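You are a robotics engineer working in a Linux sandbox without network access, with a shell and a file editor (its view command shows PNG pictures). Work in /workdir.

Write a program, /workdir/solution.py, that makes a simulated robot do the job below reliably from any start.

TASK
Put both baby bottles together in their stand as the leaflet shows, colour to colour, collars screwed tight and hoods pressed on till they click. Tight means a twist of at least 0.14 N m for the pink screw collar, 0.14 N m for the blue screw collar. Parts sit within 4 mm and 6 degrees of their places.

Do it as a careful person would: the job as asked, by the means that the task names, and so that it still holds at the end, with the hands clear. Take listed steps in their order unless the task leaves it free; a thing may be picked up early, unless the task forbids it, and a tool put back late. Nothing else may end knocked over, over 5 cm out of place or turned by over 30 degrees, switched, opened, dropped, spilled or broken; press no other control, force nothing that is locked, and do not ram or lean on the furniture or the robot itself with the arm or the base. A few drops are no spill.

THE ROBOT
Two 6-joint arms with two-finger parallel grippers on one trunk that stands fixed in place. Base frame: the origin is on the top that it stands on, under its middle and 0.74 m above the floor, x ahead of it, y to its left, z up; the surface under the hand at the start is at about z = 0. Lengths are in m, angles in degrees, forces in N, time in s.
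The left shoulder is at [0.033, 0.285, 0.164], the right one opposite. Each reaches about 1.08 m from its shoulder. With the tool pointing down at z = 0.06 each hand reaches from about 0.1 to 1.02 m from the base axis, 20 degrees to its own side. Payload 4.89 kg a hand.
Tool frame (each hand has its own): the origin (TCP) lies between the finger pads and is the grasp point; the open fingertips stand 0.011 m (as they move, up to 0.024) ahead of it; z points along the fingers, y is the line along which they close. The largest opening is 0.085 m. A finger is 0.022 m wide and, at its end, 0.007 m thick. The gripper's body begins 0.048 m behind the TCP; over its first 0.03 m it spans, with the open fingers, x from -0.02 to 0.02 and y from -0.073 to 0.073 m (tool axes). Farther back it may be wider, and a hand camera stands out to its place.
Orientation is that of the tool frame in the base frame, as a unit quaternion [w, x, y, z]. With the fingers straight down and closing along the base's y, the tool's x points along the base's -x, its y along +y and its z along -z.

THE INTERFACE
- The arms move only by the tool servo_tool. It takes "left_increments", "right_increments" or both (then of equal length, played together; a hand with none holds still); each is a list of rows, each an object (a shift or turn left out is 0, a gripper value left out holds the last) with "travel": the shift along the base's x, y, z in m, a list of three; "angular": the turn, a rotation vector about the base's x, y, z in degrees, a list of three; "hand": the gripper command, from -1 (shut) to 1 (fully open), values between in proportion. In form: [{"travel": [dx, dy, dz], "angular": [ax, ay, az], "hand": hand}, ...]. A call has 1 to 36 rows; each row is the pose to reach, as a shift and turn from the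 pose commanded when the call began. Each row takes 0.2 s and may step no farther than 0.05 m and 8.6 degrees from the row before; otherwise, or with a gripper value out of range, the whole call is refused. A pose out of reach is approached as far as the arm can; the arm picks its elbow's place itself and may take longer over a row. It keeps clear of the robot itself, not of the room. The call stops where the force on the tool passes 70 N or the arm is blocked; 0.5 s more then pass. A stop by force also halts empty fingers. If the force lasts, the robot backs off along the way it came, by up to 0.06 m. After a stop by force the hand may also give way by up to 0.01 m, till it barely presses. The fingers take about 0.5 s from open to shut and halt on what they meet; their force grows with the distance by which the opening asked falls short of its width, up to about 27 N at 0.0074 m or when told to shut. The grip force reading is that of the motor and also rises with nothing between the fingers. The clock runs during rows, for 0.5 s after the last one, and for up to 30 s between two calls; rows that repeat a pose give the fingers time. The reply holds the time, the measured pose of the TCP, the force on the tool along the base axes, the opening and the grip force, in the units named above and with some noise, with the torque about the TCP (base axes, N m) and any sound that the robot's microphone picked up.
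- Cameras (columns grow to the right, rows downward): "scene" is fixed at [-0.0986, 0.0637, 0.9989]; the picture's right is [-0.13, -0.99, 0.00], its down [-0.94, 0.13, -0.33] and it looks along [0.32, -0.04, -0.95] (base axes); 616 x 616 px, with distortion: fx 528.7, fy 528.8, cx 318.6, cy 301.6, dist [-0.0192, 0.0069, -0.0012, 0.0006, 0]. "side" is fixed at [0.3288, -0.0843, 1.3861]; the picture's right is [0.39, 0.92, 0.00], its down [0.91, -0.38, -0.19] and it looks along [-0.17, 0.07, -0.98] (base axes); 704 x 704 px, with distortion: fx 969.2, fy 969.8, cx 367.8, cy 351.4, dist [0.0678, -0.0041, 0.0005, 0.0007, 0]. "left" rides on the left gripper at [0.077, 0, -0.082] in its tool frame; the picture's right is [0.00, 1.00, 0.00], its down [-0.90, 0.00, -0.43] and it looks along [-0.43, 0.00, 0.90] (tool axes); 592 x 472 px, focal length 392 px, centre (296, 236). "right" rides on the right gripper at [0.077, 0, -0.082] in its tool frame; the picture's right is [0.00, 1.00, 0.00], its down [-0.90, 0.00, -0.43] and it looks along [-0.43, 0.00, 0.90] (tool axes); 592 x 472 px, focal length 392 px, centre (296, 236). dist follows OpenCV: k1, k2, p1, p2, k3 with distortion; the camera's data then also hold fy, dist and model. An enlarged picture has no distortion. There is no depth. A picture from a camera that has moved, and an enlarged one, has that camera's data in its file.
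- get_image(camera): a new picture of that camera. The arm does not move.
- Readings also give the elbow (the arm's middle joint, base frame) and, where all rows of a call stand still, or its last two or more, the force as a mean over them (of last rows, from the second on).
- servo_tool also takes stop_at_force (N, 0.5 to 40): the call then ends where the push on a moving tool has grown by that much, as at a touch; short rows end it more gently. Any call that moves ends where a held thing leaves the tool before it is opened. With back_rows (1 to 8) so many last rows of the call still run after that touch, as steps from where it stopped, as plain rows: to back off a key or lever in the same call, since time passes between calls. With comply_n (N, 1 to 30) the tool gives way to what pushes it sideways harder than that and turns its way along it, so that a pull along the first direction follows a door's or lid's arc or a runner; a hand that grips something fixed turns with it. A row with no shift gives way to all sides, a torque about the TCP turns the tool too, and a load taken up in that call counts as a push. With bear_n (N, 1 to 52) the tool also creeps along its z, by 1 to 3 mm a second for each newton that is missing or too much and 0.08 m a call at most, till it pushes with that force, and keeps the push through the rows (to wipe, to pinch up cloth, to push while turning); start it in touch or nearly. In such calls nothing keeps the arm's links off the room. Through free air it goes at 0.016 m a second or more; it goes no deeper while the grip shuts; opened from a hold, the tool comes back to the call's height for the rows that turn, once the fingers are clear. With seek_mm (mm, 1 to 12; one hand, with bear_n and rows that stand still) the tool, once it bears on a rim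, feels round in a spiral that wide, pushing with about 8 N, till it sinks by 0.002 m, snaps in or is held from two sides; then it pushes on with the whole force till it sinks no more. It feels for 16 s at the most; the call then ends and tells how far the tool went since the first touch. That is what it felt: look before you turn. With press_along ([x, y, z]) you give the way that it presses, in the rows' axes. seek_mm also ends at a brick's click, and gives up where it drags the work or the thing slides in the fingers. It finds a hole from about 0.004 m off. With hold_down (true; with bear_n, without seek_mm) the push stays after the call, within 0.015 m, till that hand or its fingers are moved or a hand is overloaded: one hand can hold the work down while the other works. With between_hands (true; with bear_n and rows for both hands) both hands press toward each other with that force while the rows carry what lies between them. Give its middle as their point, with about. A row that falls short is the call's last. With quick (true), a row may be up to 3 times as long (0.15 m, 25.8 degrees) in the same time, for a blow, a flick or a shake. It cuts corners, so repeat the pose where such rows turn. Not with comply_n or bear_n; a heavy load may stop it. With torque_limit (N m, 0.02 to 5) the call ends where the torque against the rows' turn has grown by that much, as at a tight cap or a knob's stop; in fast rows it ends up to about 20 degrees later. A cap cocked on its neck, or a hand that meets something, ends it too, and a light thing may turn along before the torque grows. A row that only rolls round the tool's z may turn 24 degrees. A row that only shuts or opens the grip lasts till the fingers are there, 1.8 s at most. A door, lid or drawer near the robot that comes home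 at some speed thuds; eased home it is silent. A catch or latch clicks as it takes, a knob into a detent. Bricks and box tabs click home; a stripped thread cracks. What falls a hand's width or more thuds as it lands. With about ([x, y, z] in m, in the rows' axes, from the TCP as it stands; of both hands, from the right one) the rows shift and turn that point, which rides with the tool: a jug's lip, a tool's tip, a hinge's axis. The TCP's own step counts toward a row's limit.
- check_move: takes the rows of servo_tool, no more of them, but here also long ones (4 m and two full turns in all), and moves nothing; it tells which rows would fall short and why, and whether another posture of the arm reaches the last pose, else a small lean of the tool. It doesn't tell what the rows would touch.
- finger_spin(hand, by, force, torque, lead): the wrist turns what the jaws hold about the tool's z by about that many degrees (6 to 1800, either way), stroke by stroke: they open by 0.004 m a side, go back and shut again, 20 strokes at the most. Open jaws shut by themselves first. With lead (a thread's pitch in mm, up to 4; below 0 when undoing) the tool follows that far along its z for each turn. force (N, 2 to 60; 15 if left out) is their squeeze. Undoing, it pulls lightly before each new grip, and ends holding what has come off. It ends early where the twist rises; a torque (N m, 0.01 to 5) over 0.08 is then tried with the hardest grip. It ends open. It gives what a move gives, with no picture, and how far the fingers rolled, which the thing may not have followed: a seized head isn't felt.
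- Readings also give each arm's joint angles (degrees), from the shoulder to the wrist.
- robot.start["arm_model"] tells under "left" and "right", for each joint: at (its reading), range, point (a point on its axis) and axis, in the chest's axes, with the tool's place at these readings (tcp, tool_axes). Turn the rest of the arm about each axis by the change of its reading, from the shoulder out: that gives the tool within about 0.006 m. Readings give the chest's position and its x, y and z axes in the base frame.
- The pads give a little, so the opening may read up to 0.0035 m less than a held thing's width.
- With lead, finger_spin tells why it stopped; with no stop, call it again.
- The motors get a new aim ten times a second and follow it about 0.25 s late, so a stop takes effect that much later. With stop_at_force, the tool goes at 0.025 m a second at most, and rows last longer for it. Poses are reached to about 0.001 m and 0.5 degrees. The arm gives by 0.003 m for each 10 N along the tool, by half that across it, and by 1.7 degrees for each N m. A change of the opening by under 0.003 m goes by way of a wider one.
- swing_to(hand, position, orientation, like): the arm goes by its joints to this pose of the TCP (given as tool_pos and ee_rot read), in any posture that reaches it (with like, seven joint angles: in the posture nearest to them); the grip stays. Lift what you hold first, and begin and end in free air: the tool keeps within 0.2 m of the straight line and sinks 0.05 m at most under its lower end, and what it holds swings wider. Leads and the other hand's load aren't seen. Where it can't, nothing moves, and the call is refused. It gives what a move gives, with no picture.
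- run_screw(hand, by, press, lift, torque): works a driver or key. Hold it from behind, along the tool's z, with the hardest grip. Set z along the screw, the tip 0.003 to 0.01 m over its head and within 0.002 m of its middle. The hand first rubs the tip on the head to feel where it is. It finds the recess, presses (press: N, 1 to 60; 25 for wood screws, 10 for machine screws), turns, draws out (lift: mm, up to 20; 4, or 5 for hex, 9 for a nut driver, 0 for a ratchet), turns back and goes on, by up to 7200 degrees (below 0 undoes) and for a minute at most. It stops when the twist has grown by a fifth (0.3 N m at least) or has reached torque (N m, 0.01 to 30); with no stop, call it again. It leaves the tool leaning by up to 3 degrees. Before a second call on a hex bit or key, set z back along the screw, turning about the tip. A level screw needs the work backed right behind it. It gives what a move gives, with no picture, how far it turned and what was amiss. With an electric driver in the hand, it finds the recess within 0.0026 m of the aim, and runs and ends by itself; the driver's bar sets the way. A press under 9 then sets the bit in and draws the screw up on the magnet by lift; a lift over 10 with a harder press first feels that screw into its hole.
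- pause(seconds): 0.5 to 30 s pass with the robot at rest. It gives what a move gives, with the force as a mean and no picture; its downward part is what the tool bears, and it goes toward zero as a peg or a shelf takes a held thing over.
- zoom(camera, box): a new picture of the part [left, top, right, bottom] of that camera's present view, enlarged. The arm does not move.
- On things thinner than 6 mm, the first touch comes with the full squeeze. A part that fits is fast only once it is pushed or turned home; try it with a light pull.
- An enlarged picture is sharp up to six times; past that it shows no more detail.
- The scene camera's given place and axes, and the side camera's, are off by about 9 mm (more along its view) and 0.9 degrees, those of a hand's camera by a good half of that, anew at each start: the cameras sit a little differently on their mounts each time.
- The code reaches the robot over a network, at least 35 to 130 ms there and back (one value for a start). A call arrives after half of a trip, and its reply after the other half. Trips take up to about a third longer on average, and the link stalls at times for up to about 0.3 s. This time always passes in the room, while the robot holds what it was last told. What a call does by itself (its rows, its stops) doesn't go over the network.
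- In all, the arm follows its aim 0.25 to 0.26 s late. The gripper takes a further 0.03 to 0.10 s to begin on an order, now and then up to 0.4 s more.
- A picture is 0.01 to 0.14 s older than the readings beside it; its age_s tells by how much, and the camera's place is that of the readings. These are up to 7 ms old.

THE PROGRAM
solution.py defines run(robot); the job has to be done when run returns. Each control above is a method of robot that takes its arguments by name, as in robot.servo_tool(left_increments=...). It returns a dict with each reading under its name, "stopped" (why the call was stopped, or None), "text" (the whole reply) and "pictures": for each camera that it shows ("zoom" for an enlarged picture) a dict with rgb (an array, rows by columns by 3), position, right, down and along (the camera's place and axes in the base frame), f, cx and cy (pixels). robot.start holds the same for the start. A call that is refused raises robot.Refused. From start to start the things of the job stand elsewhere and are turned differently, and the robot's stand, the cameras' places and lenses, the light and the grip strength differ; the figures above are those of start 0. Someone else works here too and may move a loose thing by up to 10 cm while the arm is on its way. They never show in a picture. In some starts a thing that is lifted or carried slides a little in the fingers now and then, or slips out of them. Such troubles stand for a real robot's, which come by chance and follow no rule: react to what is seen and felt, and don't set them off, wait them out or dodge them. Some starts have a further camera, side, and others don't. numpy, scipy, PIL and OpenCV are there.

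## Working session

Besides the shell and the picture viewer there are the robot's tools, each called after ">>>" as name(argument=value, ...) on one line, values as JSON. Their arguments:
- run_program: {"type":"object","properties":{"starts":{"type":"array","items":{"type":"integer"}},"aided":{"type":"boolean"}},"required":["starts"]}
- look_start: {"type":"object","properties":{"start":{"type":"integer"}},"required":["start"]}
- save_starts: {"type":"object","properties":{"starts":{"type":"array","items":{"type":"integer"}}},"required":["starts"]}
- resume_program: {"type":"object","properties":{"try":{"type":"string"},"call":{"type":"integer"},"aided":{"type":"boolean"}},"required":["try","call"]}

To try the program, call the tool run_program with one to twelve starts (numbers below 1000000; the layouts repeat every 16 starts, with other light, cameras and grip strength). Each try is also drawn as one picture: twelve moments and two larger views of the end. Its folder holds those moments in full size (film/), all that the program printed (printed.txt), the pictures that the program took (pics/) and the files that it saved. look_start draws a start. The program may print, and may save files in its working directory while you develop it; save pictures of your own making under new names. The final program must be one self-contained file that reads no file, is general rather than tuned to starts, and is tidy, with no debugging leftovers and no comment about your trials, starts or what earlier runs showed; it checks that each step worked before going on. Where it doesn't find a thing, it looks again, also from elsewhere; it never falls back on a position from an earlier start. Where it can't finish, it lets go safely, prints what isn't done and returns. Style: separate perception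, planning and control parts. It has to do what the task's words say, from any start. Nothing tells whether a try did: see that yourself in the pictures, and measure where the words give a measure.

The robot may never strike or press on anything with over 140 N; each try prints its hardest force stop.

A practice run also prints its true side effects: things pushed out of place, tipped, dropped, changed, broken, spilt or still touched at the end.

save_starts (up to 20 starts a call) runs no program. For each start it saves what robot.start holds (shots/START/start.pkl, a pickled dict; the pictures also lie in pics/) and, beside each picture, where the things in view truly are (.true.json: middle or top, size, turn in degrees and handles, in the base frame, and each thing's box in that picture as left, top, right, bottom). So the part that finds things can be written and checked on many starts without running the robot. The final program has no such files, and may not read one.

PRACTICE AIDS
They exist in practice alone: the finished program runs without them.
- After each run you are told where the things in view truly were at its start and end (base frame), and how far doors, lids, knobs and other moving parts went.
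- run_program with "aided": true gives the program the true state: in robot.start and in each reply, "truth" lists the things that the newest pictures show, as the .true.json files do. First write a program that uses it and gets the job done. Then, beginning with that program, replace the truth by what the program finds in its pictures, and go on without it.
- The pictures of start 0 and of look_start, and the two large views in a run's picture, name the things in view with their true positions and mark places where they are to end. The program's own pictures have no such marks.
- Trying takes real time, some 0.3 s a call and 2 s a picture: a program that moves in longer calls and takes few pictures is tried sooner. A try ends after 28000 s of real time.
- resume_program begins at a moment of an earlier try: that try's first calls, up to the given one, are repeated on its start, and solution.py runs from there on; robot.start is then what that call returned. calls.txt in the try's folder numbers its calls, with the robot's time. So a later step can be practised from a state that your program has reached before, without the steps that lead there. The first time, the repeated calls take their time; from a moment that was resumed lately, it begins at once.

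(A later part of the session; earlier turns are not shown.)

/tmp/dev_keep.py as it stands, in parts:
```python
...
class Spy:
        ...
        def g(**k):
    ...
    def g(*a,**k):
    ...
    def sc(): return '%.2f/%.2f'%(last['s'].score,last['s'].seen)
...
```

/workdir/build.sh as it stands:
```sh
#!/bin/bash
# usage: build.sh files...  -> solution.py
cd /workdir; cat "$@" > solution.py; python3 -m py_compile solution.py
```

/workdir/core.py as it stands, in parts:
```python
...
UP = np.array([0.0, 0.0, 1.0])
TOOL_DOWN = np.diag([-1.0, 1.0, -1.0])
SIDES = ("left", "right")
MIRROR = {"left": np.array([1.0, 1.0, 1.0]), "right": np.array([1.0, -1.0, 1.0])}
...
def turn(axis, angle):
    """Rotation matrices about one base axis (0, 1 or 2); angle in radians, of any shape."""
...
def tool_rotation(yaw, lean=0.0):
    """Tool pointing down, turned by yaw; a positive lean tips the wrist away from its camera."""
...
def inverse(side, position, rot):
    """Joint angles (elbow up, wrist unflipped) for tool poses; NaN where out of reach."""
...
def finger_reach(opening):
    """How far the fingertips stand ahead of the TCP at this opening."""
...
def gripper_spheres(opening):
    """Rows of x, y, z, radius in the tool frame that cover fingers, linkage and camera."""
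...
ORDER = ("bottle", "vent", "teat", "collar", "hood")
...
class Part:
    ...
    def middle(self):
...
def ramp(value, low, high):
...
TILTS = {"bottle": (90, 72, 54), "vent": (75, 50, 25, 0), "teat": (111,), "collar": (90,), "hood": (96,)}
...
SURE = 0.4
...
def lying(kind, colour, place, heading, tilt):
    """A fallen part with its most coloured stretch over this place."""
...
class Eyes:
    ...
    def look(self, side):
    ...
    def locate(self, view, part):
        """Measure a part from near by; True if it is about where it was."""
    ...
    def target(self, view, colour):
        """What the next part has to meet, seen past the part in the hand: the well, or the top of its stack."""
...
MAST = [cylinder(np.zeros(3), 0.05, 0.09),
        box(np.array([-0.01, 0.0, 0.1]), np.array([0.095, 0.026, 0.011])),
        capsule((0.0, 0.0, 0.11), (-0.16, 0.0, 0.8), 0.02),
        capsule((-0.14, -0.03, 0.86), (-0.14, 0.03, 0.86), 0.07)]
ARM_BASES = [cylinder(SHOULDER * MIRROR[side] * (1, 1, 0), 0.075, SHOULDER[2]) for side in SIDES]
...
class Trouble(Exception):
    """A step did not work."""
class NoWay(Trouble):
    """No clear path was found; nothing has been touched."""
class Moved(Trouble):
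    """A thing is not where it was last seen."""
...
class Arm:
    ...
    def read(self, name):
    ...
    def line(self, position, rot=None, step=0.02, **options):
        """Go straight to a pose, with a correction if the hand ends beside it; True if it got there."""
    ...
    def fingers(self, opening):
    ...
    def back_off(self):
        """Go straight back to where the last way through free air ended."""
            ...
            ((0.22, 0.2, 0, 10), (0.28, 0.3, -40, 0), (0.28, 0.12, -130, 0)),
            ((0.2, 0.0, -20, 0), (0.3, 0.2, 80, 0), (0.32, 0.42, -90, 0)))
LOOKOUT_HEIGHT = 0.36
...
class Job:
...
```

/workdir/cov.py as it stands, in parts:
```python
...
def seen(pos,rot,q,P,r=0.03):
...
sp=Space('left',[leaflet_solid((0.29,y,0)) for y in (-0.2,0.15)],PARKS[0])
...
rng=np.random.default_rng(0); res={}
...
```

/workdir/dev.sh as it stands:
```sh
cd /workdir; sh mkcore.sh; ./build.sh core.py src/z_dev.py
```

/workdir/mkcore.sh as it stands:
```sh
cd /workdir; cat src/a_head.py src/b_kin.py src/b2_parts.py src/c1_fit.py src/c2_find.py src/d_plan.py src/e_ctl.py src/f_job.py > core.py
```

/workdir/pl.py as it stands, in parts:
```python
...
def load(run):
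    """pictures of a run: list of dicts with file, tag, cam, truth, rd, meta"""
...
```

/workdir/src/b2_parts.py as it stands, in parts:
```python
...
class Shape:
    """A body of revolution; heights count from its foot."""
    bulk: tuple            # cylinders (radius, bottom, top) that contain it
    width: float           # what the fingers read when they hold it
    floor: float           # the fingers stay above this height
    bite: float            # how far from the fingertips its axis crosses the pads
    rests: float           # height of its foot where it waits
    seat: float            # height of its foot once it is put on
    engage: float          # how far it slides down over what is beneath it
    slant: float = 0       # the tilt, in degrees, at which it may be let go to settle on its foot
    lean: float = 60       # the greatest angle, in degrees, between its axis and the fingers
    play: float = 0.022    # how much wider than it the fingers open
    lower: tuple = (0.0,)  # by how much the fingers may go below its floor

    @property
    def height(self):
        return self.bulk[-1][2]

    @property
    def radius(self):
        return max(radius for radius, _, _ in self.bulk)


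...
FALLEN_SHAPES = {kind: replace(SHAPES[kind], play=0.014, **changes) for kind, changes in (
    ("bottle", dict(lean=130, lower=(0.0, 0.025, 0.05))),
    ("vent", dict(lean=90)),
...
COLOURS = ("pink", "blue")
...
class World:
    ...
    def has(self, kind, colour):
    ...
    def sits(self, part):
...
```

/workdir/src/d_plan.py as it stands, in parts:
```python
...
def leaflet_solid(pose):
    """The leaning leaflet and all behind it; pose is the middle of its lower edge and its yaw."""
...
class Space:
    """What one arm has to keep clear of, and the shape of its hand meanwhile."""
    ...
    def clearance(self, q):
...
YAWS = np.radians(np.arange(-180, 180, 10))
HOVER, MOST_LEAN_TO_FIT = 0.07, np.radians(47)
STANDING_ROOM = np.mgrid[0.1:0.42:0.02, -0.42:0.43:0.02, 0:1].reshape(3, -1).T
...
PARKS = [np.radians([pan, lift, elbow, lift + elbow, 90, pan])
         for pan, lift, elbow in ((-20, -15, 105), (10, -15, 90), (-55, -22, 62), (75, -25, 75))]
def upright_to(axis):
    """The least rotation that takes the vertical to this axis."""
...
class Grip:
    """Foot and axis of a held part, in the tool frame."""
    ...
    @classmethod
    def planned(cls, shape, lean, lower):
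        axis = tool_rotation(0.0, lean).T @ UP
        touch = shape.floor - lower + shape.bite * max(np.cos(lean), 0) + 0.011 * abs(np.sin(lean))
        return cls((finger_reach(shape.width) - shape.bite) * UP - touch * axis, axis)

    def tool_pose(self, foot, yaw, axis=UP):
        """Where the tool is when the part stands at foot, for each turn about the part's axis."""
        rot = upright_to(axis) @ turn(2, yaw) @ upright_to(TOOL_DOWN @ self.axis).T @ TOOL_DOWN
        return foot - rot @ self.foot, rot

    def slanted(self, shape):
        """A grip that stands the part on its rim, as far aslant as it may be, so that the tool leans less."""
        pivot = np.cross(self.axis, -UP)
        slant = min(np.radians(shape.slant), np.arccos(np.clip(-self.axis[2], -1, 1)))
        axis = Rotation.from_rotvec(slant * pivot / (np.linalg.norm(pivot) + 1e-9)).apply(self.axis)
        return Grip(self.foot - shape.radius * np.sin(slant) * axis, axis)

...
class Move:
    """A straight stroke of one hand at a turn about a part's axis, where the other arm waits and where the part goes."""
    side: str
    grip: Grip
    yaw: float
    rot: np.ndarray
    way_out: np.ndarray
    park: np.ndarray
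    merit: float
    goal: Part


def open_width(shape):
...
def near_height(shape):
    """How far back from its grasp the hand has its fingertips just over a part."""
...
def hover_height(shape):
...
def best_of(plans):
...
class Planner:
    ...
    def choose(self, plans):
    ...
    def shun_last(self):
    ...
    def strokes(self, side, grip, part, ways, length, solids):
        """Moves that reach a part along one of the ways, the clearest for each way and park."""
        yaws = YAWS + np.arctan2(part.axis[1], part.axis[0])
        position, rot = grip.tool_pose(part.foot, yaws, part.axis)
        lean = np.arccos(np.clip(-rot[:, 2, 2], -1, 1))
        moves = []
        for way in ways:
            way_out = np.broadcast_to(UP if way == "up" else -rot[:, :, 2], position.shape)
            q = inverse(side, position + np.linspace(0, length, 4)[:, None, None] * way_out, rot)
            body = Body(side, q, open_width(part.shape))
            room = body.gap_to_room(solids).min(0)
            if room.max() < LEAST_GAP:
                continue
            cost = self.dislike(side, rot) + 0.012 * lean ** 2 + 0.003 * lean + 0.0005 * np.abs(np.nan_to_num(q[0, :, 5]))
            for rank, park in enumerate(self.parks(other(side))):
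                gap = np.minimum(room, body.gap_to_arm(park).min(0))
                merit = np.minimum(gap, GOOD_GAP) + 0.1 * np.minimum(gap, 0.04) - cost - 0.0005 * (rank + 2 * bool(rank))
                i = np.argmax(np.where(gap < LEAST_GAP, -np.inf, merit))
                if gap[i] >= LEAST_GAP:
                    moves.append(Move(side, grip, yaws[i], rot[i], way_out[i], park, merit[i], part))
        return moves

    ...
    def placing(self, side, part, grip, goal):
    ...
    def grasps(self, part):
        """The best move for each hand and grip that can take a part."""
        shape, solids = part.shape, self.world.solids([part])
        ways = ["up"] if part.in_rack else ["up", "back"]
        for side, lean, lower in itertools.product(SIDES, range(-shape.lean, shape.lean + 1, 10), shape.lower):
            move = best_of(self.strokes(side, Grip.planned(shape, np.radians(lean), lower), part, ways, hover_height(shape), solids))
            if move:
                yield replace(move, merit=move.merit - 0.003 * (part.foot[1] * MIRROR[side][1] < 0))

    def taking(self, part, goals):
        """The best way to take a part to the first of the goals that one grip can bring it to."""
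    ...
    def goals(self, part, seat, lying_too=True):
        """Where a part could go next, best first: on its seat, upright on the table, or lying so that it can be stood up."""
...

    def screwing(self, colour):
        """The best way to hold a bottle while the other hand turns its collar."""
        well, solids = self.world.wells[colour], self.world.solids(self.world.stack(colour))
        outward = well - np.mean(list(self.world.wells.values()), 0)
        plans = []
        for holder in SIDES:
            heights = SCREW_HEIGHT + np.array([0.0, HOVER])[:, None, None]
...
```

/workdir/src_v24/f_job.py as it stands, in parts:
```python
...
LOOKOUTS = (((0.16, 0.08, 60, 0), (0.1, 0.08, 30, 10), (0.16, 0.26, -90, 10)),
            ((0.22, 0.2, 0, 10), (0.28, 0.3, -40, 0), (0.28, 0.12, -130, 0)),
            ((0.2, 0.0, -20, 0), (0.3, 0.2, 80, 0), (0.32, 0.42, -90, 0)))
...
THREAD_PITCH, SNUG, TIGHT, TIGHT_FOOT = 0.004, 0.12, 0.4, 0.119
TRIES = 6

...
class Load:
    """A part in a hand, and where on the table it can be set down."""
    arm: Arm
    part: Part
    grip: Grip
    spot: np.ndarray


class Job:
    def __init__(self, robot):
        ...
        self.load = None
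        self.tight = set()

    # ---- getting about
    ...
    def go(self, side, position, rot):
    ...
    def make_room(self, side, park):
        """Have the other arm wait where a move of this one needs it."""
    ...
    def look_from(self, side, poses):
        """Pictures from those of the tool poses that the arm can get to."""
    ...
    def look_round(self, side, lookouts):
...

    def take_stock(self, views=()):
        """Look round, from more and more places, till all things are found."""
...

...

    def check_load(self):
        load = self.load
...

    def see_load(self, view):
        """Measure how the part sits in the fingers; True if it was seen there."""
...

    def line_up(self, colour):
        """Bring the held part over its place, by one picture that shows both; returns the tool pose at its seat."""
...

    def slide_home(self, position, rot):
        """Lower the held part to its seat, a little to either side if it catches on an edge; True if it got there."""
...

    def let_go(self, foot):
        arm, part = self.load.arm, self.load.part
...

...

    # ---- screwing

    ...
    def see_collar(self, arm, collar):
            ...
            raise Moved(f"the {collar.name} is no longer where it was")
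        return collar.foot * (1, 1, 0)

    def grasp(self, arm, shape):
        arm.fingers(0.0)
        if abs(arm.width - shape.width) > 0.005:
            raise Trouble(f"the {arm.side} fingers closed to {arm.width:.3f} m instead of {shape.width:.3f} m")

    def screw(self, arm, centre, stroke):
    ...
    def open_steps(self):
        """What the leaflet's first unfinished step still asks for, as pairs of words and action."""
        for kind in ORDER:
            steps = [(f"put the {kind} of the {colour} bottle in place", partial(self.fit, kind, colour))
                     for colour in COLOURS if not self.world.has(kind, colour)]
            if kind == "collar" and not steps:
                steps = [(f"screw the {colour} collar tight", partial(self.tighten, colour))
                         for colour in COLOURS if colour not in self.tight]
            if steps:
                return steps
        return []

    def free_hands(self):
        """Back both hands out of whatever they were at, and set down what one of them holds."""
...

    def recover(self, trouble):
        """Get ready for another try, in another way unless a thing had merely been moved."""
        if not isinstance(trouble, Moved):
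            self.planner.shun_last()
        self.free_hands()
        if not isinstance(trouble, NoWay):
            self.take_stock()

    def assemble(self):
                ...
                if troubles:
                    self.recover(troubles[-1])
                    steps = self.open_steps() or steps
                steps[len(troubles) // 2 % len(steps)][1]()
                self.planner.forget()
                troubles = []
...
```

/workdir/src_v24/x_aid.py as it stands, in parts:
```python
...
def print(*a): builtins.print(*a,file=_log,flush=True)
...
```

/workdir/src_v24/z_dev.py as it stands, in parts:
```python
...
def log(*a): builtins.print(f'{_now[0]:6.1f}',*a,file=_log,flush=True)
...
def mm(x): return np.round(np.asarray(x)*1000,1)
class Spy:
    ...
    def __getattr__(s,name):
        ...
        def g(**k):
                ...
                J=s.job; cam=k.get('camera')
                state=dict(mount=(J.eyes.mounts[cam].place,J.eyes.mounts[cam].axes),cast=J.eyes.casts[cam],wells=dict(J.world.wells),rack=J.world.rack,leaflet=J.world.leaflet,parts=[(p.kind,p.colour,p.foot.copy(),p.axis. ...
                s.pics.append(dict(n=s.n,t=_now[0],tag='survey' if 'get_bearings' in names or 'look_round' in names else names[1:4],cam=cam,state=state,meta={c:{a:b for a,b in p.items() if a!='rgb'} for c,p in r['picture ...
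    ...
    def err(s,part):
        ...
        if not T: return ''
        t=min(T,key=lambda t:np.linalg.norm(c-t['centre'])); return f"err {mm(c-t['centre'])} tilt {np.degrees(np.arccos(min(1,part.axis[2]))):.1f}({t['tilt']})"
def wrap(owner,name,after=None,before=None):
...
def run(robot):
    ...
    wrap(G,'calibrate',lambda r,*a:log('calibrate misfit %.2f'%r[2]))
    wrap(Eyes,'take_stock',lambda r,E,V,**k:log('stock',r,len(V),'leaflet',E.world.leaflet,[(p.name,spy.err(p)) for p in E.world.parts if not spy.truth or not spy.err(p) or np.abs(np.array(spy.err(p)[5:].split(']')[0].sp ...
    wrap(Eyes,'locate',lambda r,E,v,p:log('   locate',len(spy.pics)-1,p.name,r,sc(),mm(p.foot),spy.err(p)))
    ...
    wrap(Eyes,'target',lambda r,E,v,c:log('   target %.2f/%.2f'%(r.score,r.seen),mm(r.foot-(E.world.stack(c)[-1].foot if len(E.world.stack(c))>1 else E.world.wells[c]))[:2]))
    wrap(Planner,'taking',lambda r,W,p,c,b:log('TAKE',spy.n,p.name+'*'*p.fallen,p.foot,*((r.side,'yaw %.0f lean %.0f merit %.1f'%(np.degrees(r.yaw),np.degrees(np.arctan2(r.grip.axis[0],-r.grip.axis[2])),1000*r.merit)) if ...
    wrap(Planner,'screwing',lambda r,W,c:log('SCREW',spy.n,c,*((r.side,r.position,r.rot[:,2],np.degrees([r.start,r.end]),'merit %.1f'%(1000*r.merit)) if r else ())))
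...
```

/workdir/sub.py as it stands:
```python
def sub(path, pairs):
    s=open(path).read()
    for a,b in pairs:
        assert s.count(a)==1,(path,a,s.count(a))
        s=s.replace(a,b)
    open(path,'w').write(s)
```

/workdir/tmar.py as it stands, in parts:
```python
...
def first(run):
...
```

```bash
cd /workdir && cat > /tmp/e.py <<'EOF'
import sys; sys.path.insert(0,'/workdir')
from sub import sub
sub('src/d_plan.py',[
('''    def planned(cls, shape, lean, lower):
        axis = tool_rotation(0.0, lean).T @ UP
        touch = shape.floor - lower + shape.bite * max(np.cos(lean), 0) + 0.011 * abs(np.sin(lean))
        return cls((finger_reach(shape.width) - shape.bite) * UP - touch * axis, axis)

    def tool_pose(self, foot, yaw, axis=UP):
        """Where the tool is when the part stands at foot, for each turn about the part's axis."""
        rot = upright_to(axis) @ turn(2, yaw) @ upright_to(TOOL_DOWN @ self.axis).T @ TOOL_DOWN
        return foot - rot @ self.foot, rot
''','''    def planned(cls, shape, lean, floor, bite):
        axis = tool_rotation(0.0, lean).T @ UP
        touch = floor + bite * max(np.cos(lean), 0) + 0.011 * abs(np.sin(lean))
        return cls((finger_reach(shape.width) - bite) * UP - touch * axis, axis)

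    def tool_poses(self, part):
        """The poses, all round a part's axis, in which the tool has this grip on it."""
        yaws = YAWS + np.arctan2(part.axis[1], part.axis[0])
        rot = upright_to(part.axis) @ turn(2, yaws) @ upright_to(TOOL_DOWN @ self.axis).T @ TOOL_DOWN
        return part.foot - rot @ self.foot, rot

    def tool_pose(self, part, rot):
        """The one of those poses that is nearest to a given orientation."""
        rot = Rotation.align_vectors([part.axis], [rot @ self.axis])[0].as_matrix() @ rot
        return part.foot - rot @ self.foot, rot
'''),
('''    """A straight stroke of one hand at a turn about a part's axis, where the other arm waits and where the part goes."""
    side: str
    grip: Grip
    yaw: float
''','''    """A straight stroke of one hand to a part, where the other arm waits meanwhile and where the part is to go."""
    side: str
    grip: Grip
'''),
('''        yaws = YAWS + np.arctan2(part.axis[1], part.axis[0])
        position, rot = grip.tool_pose(part.foot, yaws, part.axis)
        lean =''','''        position, rot = grip.tool_poses(part)
        lean ='''),
('Move(side, grip, yaws[i], rot[i]','Move(side, grip, rot[i]'),
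('''        for side, lean, lower in itertools.product(SIDES, range(-shape.lean, shape.lean + 1, 10), shape.lower):
            move = best_of(self.strokes(side, Grip.planned(shape, np.radians(lean), lower), part, ways, hover_height(shape), solids))
            if move:
                yield replace(move, merit=move.merit - 0.003 * (part.foot[1] * MIRROR[side][1] < 0))
''','''        leans = np.radians(np.arange(-shape.lean, shape.lean + 1, 10))
        bites = [shape.bite] + part.fallen * [LEAST_BITE]
        for side, lean, floor, bite in itertools.product(SIDES, leans, (shape.floor, *shape.lower), bites):
            move = best_of(self.strokes(side, Grip.planned(shape, lean, floor, bite), part, ways, hover_height(shape), solids))
            if move:
                cost = 0.003 * (part.foot[1] * MIRROR[side][1] < 0) + 0.1 * (shape.floor - floor) + shape.bite - bite
                yield replace(move, merit=move.merit - cost)
'''),
('''HOVER, MOST_LEAN_TO_FIT = 0.07, np.radians(47)''','''HOVER, LEAST_BITE, MOST_LEAN_TO_FIT = 0.07, 0.004, np.radians(47)'''),
('''    def screwing(self, colour):''','''    def pressing(self, hood):
        """The best way to bring the shut fingertips down on a hood."""
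        grip, solids = Grip((hood.shape.height + finger_reach(0.0)) * UP, -UP), self.world.solids(self.world.stack(hood.well))
        return self.choose([move for side in SIDES for move in self.strokes(side, grip, hood, ["up"], HOVER, solids)])

    def screwing(self, colour):'''),
])
sub('src/b2_parts.py',[
("    lower: tuple = (0.0,)  # by how much the fingers may go below its floor\n","    lower: tuple = ()      # lower floors that will do at need\n"),
("lower=(0.0, 0.025, 0.05)","lower=(0.043, 0.018)"),
])
s=open('src/f_job.py').read()
a=s.index('    def take_stock(self'); b=s.index('    def check_load(self')
s=s[:a]+'''    def take_stock(self, views=(), least_rounds=1):
        """Look round, from more and more places, till all things are found."""
        if views and self.eyes.take_stock(views, fallen_too=False):
            return
        for rounds in range(1 + bool(views), len(LOOKOUTS) + 1):
            views = [*views, *(view for side in SIDES for view in self.look_round(side, LOOKOUTS[rounds - 1]))]
            if views and rounds >= min(least_rounds, len(LOOKOUTS)) and self.eyes.take_stock(views, True, self.offered):
                return

    # ---- taking a part

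    def approach(self, part, move):
        """Bring the open fingers just over a part and look at it twice; False if it is not quite where it was."""
        arm, shape = self.arms[move.side], part.shape
        self.make_room(move.side, move.park)
        arm.fingers(open_width(shape))
        for height, leeway, get_to in ((hover_height(shape), 0.008, partial(self.go, move.side)), (near_height(shape), 0.003, arm.line)):
            position, rot = move.grip.tool_pose(part, move.rot)
            get_to(position + height * move.way_out, rot)
            before = part.middle
            if not self.eyes.locate(self.eyes.look(move.side), part):
                raise Moved(f"the {part.name} is no longer where it was")
            if np.linalg.norm(part.middle - before) > leeway:
                arm.back_off()
                return False
        return True

    def take(self, part, seat):
        """Grasp and lift a part; True if this grip can put it on its seat, False if it has to be set down first."""
        for _ in range(3):
            move = self.planner.taking(part, self.planner.goals(part, seat))
            if not move:
                raise Trouble(f"no way to grasp the {part.name}")
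            if self.approach(part, move):
                break
        else:
            raise Moved(f"the {part.name} does not keep its place")
        arm, shape = self.arms[move.side], part.shape
        position, rot = move.grip.tool_pose(part, move.rot)
        if not arm.line(position, rot, step=0.004, stop_at_force=5):
            raise Trouble(f"the fingers did not get to the {part.name}")
        self.grasp(arm, shape)
        self.load = Load(arm, part, move.grip, replace(part) if move.goal.well else move.goal)
        arm.line(position + 0.008 * UP)
        self.check_load()
        arm.line(position + 0.008 * UP + hover_height(shape) * move.way_out)
        self.check_load()
        arm.in_the_clear = arm.aim, arm.aim_rot
        self.see_load(self.eyes.look(move.side))
        return bool(move.goal.well)

    def grasp(self, arm, shape):
        arm.fingers(0.0)
        if abs(arm.width - shape.width) > 0.0045:
            raise Trouble(f"the {arm.side} fingers closed to {arm.width:.3f} m instead of {shape.width:.3f} m")

'''+s[b:]
a=s.index('    def line_up(self'); b=s.index('    def slide_home(self')
s=s[:a]+'''    def line_up(self, seat):
        """Bring the held part over its seat, by one picture that shows both; returns the tool pose at the seat."""
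        arm, part, stack = self.load.arm, self.load.part, self.world.stack(seat.well)
        expected = (stack[-1].foot if len(stack) > 1 else self.world.wells[seat.well])[:2]
        seat.foot[:2] = expected
        move = self.planner.placing(arm.side, part, self.load.grip, seat)
        if not move:
            raise Trouble(f"no way to put the {part.name} on")
        self.make_room(arm.side, move.park)
        above = (part.shape.engage + 0.035) * UP

        def trust(target):
            return target.weight * (1 - 0.3 * ramp(np.linalg.norm(target.foot[:2] - expected), 0.002, 0.004))

        best = None
        for aside in (0.012, 0.04, 0.0):
            position, rot = self.load.grip.tool_pose(seat, move.rot)
            for view in self.look_from(arm.side, [(position + above - aside * rot[:, 0] * (1, 1, 0), rot)]):
                if self.see_load(view):
                    best = max(filter(None, (best, self.eyes.target(view, seat.well))), key=trust)
            if best and trust(best) > 0.7:
                break
        if best is None or best.weight < SURE:
            raise Trouble(f"the {part.name} and its place cannot be made out")
        seat.foot[:2] = best.foot[:2]
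        position, rot = self.load.grip.tool_pose(seat, move.rot)
        self.go(arm.side, position + above, rot)
        return position, rot

'''+s[b:]
a=s.index('    def let_go(self'); b=s.index('    # ---- screwing')
s=s[:a]+'''    def let_go(self, goal):
        arm, part = self.load.arm, self.load.part
        arm.fingers(open_width(part.shape))
        self.load = None
        part.foot, part.axis, part.well, part.fallen = goal.foot, goal.axis, goal.well, goal.fallen
        arm.line(arm.aim + hover_height(part.shape) * UP)
        arm.in_the_clear = arm.aim, arm.aim_rot

    def set_down(self):
        """Put the held part where it can rest."""
        arm, part, rest = self.load.arm, self.load.part, self.load.rest
        move = self.planner.placing(arm.side, part, self.load.grip, rest)
        if not move:
            raise NoWay(f"no way to set the {part.name} down")
        position, rot = move.grip.tool_pose(rest, move.rot)
        self.make_room(arm.side, move.park)
        self.go(arm.side, position + hover_height(part.shape) * UP, rot)
        arm.line(position - 0.004 * UP, rot, step=0.003, stop_at_force=4)
        self.check_load()
        self.let_go(rest)

    def fit(self, kind, colour):
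        """Take a part, by way of the open table if need be, put it on its bottle and see that it sits there."""
        loose, seat = self.world.loose(kind, colour), self.world.seat(kind, colour)
        if not loose:
            raise Trouble(f"no {kind} for the {colour} bottle is in sight")
        part = min(loose, key=lambda part: (not part.fallen, np.linalg.norm(part.foot - seat.foot)))
        for _ in range(4):
            if self.take(part, seat):
                break
            self.set_down()
        else:
            raise Trouble(f"no grip brings the {part.name} to its bottle")
        arm = self.load.arm
        self.offered.add((kind, colour))
        if not any(self.slide_home(*self.line_up(seat)) for _ in range(3)):
            raise Trouble(f"the {part.name} does not go home")
        self.let_go(seat)
        if kind == "hood" and "snap" in arm.sounds:
            self.clicked.add(colour)
        self.see_seated(arm, part)

    def see_seated(self, arm, part):
        if not (self.eyes.locate(self.eyes.look(arm.side), part) and self.world.sits(part)):
            colour, part.well = part.well, None
            self.clicked.discard(colour)
            raise Trouble(f"the {part.name} does not sit on the {colour} bottle")

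    def press_on(self, colour):
        """Press a hood down with the shut fingers."""
        hood = self.world.stack(colour)[-1]
        move = self.planner.pressing(hood)
        if not move or not self.approach(hood, move):
            raise Trouble(f"no way to press the {hood.name} on")
        arm = self.arms[move.side]
        position, rot = move.grip.tool_pose(hood, move.rot)
        arm.fingers(0.0)
        arm.line(position + 0.008 * UP, rot)
        arm.line(position - 0.015 * UP, rot, step=0.002, stop_at_force=30)
        arm.back_off()
        arm.fingers(open_width(hood.shape))
        self.clicked.add(colour)
        self.see_seated(arm, hood)

'''+s[b:]
open('src/f_job.py','w').write(s)
sub('src/f_job.py',[
('''        return collar.foot * (1, 1, 0)

    def grasp(self, arm, shape):
        arm.fingers(0.0)
        if abs(arm.width - shape.width) > 0.005:
            raise Trouble(f"the {arm.side} fingers closed to {arm.width:.3f} m instead of {shape.width:.3f} m")
''','''        return collar.foot * (1, 1, 0)
'''),
('''    """A part in a hand, and where on the table it can be set down."""''','''    """A part in a hand, and how it can rest if it is set down."""'''),
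('    spot: np.ndarray\n','    rest: Part\n'),
('        self.tight = set()\n','        self.offered, self.tight, self.clicked = set(), set(), set()\n'),
('TRIES = 6','TRIES = 8'),
('''            steps = [(f"put the {kind} of the {colour} bottle in place", partial(self.fit, kind, colour))
                     for colour in COLOURS if not self.world.has(kind, colour)]
''','''            steps = [(f"put the {kind} in its place on the {colour} side", partial(self.fit, kind, colour))
                     for colour in COLOURS if not self.world.has(kind, colour)]
'''),
('''            if steps:
                return steps
''','''            if kind == "hood":
                steps += [(f"press the {colour} hood on", partial(self.press_on, colour))
                          for colour in COLOURS if self.world.has(kind, colour) and colour not in self.clicked]
            if steps:
                return steps
'''),
('''    def recover(self, trouble):
        """Get ready for another try, in another way unless a thing had merely been moved."""
        if not isinstance(trouble, Moved):
            self.planner.shun_last()
        self.free_hands()
        if not isinstance(trouble, NoWay):
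            self.take_stock()
''','''    def recover(self, troubles):
        """Get ready for another try, in another way unless a thing had merely been moved."""
        if not isinstance(troubles[-1], Moved):
            self.planner.shun_last()
        self.free_hands()
        if not isinstance(troubles[-1], NoWay):
            self.take_stock(least_rounds=len(troubles))
'''),
('''                    self.recover(troubles[-1])
                    steps = self.open_steps() or steps
                steps[len(troubles) // 2 % len(steps)][1]()
''','''                    self.recover(troubles)
                    steps = self.open_steps()
                steps[len(troubles) // 2 % len(steps)][1]()
'''),
])
EOF
python /tmp/e.py && sh mkcore.sh && cat > cov2.py <<'EOF'
exec(open('cov.py').read().split('C=[]')[0])
G=np.array([[x,y,0.025] for x in np.arange(-0.1,0.52,0.025) for y in np.arange(0.0,0.63,0.025) if np.hypot(x-0.06,y-0.42)>0.1 and np.hypot(x,y)>0.075 and (x<0.33 or y>0.25)])
def cnt(L):
    o=0
    for x,y,yaw,lean in L:
        pos=np.array([x,y,0.36]); rot=tool_rotation(np.radians(yaw),np.radians(lean)); o=o+seen(pos,rot,inverse('left',pos,rot),G)[0]
    return o
base=cnt([l for r in LOOKOUTS[:3] for l in r]); print((base>=1).mean(),(base>=2).mean())
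C=[]; sp=Space('left',[leaflet_solid((0.29,y,0)) for y in (-0.2,0.15)],PARKS[0])
for x,y,yaw,lean in itertools.product(np.arange(-0.2,0.45,0.06),np.arange(0.08,0.6,0.06),range(-180,180,30),(-20,-10,0,10,20)):
    pos=np.array([x,y,0.36]); rot=tool_rotation(np.radians(yaw),np.radians(lean)); q=inverse('left',pos,rot)
    if x<-0.05 or not np.all(np.isfinite(q)) or sp.clearance(q)<0.035 or abs(q[5])>2.3: continue
    C.append(((round(x,2),round(y,2),yaw,lean),seen(pos,rot,q,G)[0]))
OK=np.array([c[1] for c in C]).astype(int); rng=np.random.default_rng(0); res={}
for n in (3,4):
  for t in range(40):
    ch=list(rng.integers(len(C),size=n))
    for it in range(4*n):
        k=it%n; a_=base+OK[ch[:k]+ch[k+1:]].sum(0)+OK; sc=(a_>=1).mean(1)+(a_>=2).mean(1)+0.3*(a_>=3).mean(1); ch[k]=sc.argmax()
    res[tuple(sorted(ch))]=sc.max()
  ch=max((c for c in res if len(c)==n),key=res.get); a_=base+OK[list(ch)].sum(0); print([tuple(map(float,C[i][0])) for i in ch],(a_>=1).mean(),(a_>=2).mean())
for x in sorted(set(G[:,0]))[::-1][::2]: print('%5.2f'%x,''.join(next((str(min(9,n)) for g,n in zip(G,a_) if g[0]==x and abs(g[1]-y)<1e-6),' ') for y in np.arange(0.6,-0.01,-0.025)))
EOF
python cov2.py
```

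```text
0.7460629921259843 0.6633858267716536
[(0.1, 0.5, 0.0, 20.0), (0.1, 0.5, 0.0, 20.0), (0.22, 0.44, -90.0, 20.0)] 0.9783464566929134 0.9212598425196851
[(-0.02, 0.5, 60.0, 20.0), (0.1, 0.5, 0.0, 20.0), (0.16, 0.5, 0.0, 10.0), (0.22, 0.44, -90.0, 20.0)] 0.9822834645669292 0.9665354330708661
 0.50 22234555534444           
 0.45 22335555545556           
 0.40 22345555656666           
 0.35 23345554667888           
 0.30 3443555678888899999988865
 0.25 3444555578888899999988877
 0.20 3444445566679999999988777
 0.15 333333   6666988777788776
 0.10 3333       35789887665543
 0.05 4333        4677654444   
-0.00 33332      33354443322   
-0.05 3333222211244434332221   
-0.10 2222222222222222111200000
```

```bash
cd /workdir && cat > /tmp/e.py <<'EOF'
import sys; sys.path.insert(0,'/workdir')
from sub import sub
sub('src/f_job.py',[("(0.32, 0.42, -90, 0)))","(0.32, 0.42, -90, 0)),\n            ((0.22, 0.44, -90, 20), (0.16, 0.5, 0, 10), (0.1, 0.5, 0, 20), (-0.02, 0.5, 60, 20)))")])
sub('src/d_plan.py',[
('''    def slanted(self, shape):''','''    def clears_palm(self, part):
        palm = gripper_spheres(part.shape.width)[:5]
        return all(np.all(solid(palm[:, :3]) > palm[:, 3]) for solid in replace(part, foot=self.foot, axis=self.axis).solids())

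    def slanted(self, shape):'''),
('''            move = best_of(self.strokes(side, Grip.planned(shape, lean, floor, bite), part, ways, hover_height(shape), solids))
''','''            grip = Grip.planned(shape, lean, floor, bite)
            move = grip.clears_palm(part) and best_of(self.strokes(side, grip, part, ways, hover_height(shape), solids))
'''),
])
EOF
python /tmp/e.py && sh mkcore.sh && cat > /tmp/a.py <<'EOF'
import sys; sys.path.insert(0,'/workdir')
from core import *
for f in (False,True):
  for k in ORDER:
    p=Part(k,'x',UP*0,fallen=f); s=p.shape
    for fl in (s.floor,*s.lower): print(f,k,fl,'rejected',[l for l in range(0,s.lean+1,10) if not Grip.planned(s,np.radians(l),fl,s.bite).clears_palm(p)])
EOF
python /tmp/a.py; (python feas6.py 1 bottle vent teat > /tmp/o1 2>&1 &  python feas6.py 1 collar hood > /tmp/o2 2>&1; wait); cat /tmp/o1 /tmp/o2
```

```text
False bottle 0.068 rejected []
False vent 0.0715 rejected []
False teat 0.029 rejected []
False collar 0.003 rejected []
False hood 0.004 rejected []
True bottle 0.068 rejected [130]
True bottle 0.043 rejected [0, 10, 20, 30, 40, 50, 130]
True bottle 0.018 rejected [0, 10, 20, 30, 40, 50]
True vent 0.0715 rejected []
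True teat -0.006 rejected []
True collar 0.001 rejected []
True hood 0.01 rejected []
bottle rU50/40 lU60/31* rU60/30* lU80/41* rU60/36 lL120/36 rU60/36* lU80/41* lU80/10 rU50/41 rU60/30 rU60/36* rU50/41 rU70/28* rU60/36* lU80/31* 15.6s
vent lS40/36 lL80/11 lL90/33 lL90/42 NONE0[0.16 0.37] rS40/39 NONE0[0.32 0.28] lL90/15 lL80/30 rL90/33 lS40/43 lS40/53 lS40/43 lL80/11 lS40/39 lL90/52* 5.7s
teat lU70/42 lU80/31 rU80/33 rU80/37 lU70/41 lU80/37 lU70/41 lU60/52 rL110/9 lU90/29 lU70/41 rU80/37 rL120/13 lU70/42 lU70/42 rU80/37 5.6s
collar lU70/28 NONE0[ 0.   -0.08]* lU70/28 rU80/31* lU60/31 rU80/14 lU80/31* rL110/36* rU90/30 lU80/14 off NONE0[ 0.09 -0.32]* lU60/31 NONE0[ 0.05 -0.06]* NONE0[-0.01 -0.08]* lU80/31* 6.6s
hood rU60/36 lU80/34* rU60/36 NONE0[ 0.16 -0.4 ]* NONE0[ 0.24 -0.31] rU60/36 rU60/37 NONE0[ 0.06 -0.31]* rU70/33 rU80/34* rU60/36 rU80/19* lL110/32 rU70/33 lU70/28 NONE0[ 0.14 -0.34]* 6.3s
```

```bash
cd /workdir && cat > src/x14.py <<'EOF'

# practice harness: lay each kind on its side, forget it, and let the job recover it
_rng=np.random.default_rng()
_c=COLOURS[_rng.integers(2)]
PLAN=[('bottle',_c),('vent',_c)]+[(k,COLOURS[_rng.integers(2)]) for k in('hood','teat','collar')]
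ST=dict(toppled=set(),tries=0,done=set())
def topple(J,k,c):
    part=min(J.world.loose(k,c),key=lambda p:_rng.random()); PL=J.planner
    def goals(p,seat):
        for i in range(40):
            g=lying(k,part.colour,part.foot*(1,1,0)+np.r_[_rng.normal(size=2)*(0.03+0.002*i+0.04*(k=='vent')),0],_rng.uniform(0,360),TILTS[k][0]-(20 if k in('teat',) else 0))
            pts=g.foot+np.linspace(0,g.shape.height,6)[:,None]*g.axis
            if pts[:,0].min()>-0.03 and min(f(pts).min() for f in J.world.solids([part])+MAST+ARM_BASES)>0.035:
                g.foot=g.foot+(0.004 if k in('bottle','hood','collar') else 0.02)*UP; yield g
    PL.goals=goals
    try: J.take(part,J.world.seat(k,c))
    finally: del PL.goals
    ST['toppled'].add(k); J.set_down(); J.world.parts.remove(part); log('TOPPLED',part.name,mm(part.middle),part.axis); ST['tries']=0
    raise Moved('toppled')
def step(J,k,c):
    ST['tries']+=1
    if ST['tries']>3: log('GIVE UP',k); ST['done'].add(k); ST['tries']=0; return
    if k not in ST['toppled']: topple(J,k,c)
    if k in('bottle','vent'): J.fit(k,c)
    else:
        loose=J.world.loose(k,c)
        if len(loose)<1+(k=='teat'): raise Trouble('not found '+k)
        part=min(loose,key=lambda p:(not p.fallen,p is not ST.get('p'))); ST['p']=part
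        for _ in range(4):
            direct=J.take(part,J.world.seat(k,c)); J.set_down()
            if direct: break
    log('RECOVERED',k,ST['tries']); ST['done'].add(k); ST['tries']=0
def open_steps(J):
    return [(k,partial(step,J,k,c)) for k,c in PLAN if k not in ST['done'] and (k!='vent' or J.world.has('bottle',c))][:1]
Job.open_steps=open_steps
TRIES=12
_stock=Job.take_stock
Job.take_stock=lambda J,views=(),least_rounds=1:_stock(J,views,max(1,least_rounds-1))
EOF
cat > /tmp/e.py <<'EOF'
import sys; sys.path.insert(0,'/workdir')
from sub import sub
s=open('src/z_dev.py').read().split('\n')
for i,l in enumerate(s):
    if l.startswith("    wrap(Planner,'taking'"):
        s[i]='''    wrap(Planner,'taking',lambda r,W,p,g:W is spy.job.planner and log('TAKE',spy.n,p.name+'*'*p.fallen,mm(p.middle),*((r.side,'to',r.goal.well or ('lying' if r.goal.fallen else 'upright'),mm(r.goal.middle[:2]),'lean %.0f tool %.0f merit %.1f'%(np.degrees(np.arctan2(-r.grip.axis[0],-r.grip.axis[2])),np.degrees(np.arccos(-r.rot[2,2].clip(-1,1))),1000*r.merit)) if r else ())))'''
    if l.startswith("    wrap(Eyes,'take_stock'"):
        s[i]='''    wrap(Eyes,'take_stock',lambda r,E,V,*a,**k:log('stock',r,len(V),[(p.name+'*'*p.fallen+'^'*bool(p.well),spy.err(p)) for p in E.world.parts if p.fallen or not spy.err(p) or np.abs(np.array(spy.err(p)[5:].split(']')[0].split(),float)).max()>3.5][:4] if spy.truth else [(p.name,mm(p.middle)) for p in E.world.parts if p.fallen],len(E.world.parts)))'''
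s='\n'.join(s).replace("np.degrees(np.arccos(min(1,part.axis[2])))","np.degrees(np.arccos(part.axis[2].clip(-1,1)))").replace("(p.kind,p.colour,p.foot.copy(),p.axis.copy(),p.well)","(p.kind,p.colour,p.foot.copy(),p.axis.copy(),p.well,p.fallen)")
open('src/z_dev.py','w').write(s)
EOF
python /tmp/e.py && sh mkcore.sh && ./build.sh core.py src/z_dev.py src/x14.py && sed -n '/def approach/,/def check_load/p' core.py | head -5
```

```text
    def approach(self, part, move):
        """Bring the open fingers just over a part and look at it twice; False if it is not quite where it was."""
        arm, shape = self.arms[move.side], part.shape
        self.make_room(move.side, move.park)
        arm.fingers(open_width(shape))
```

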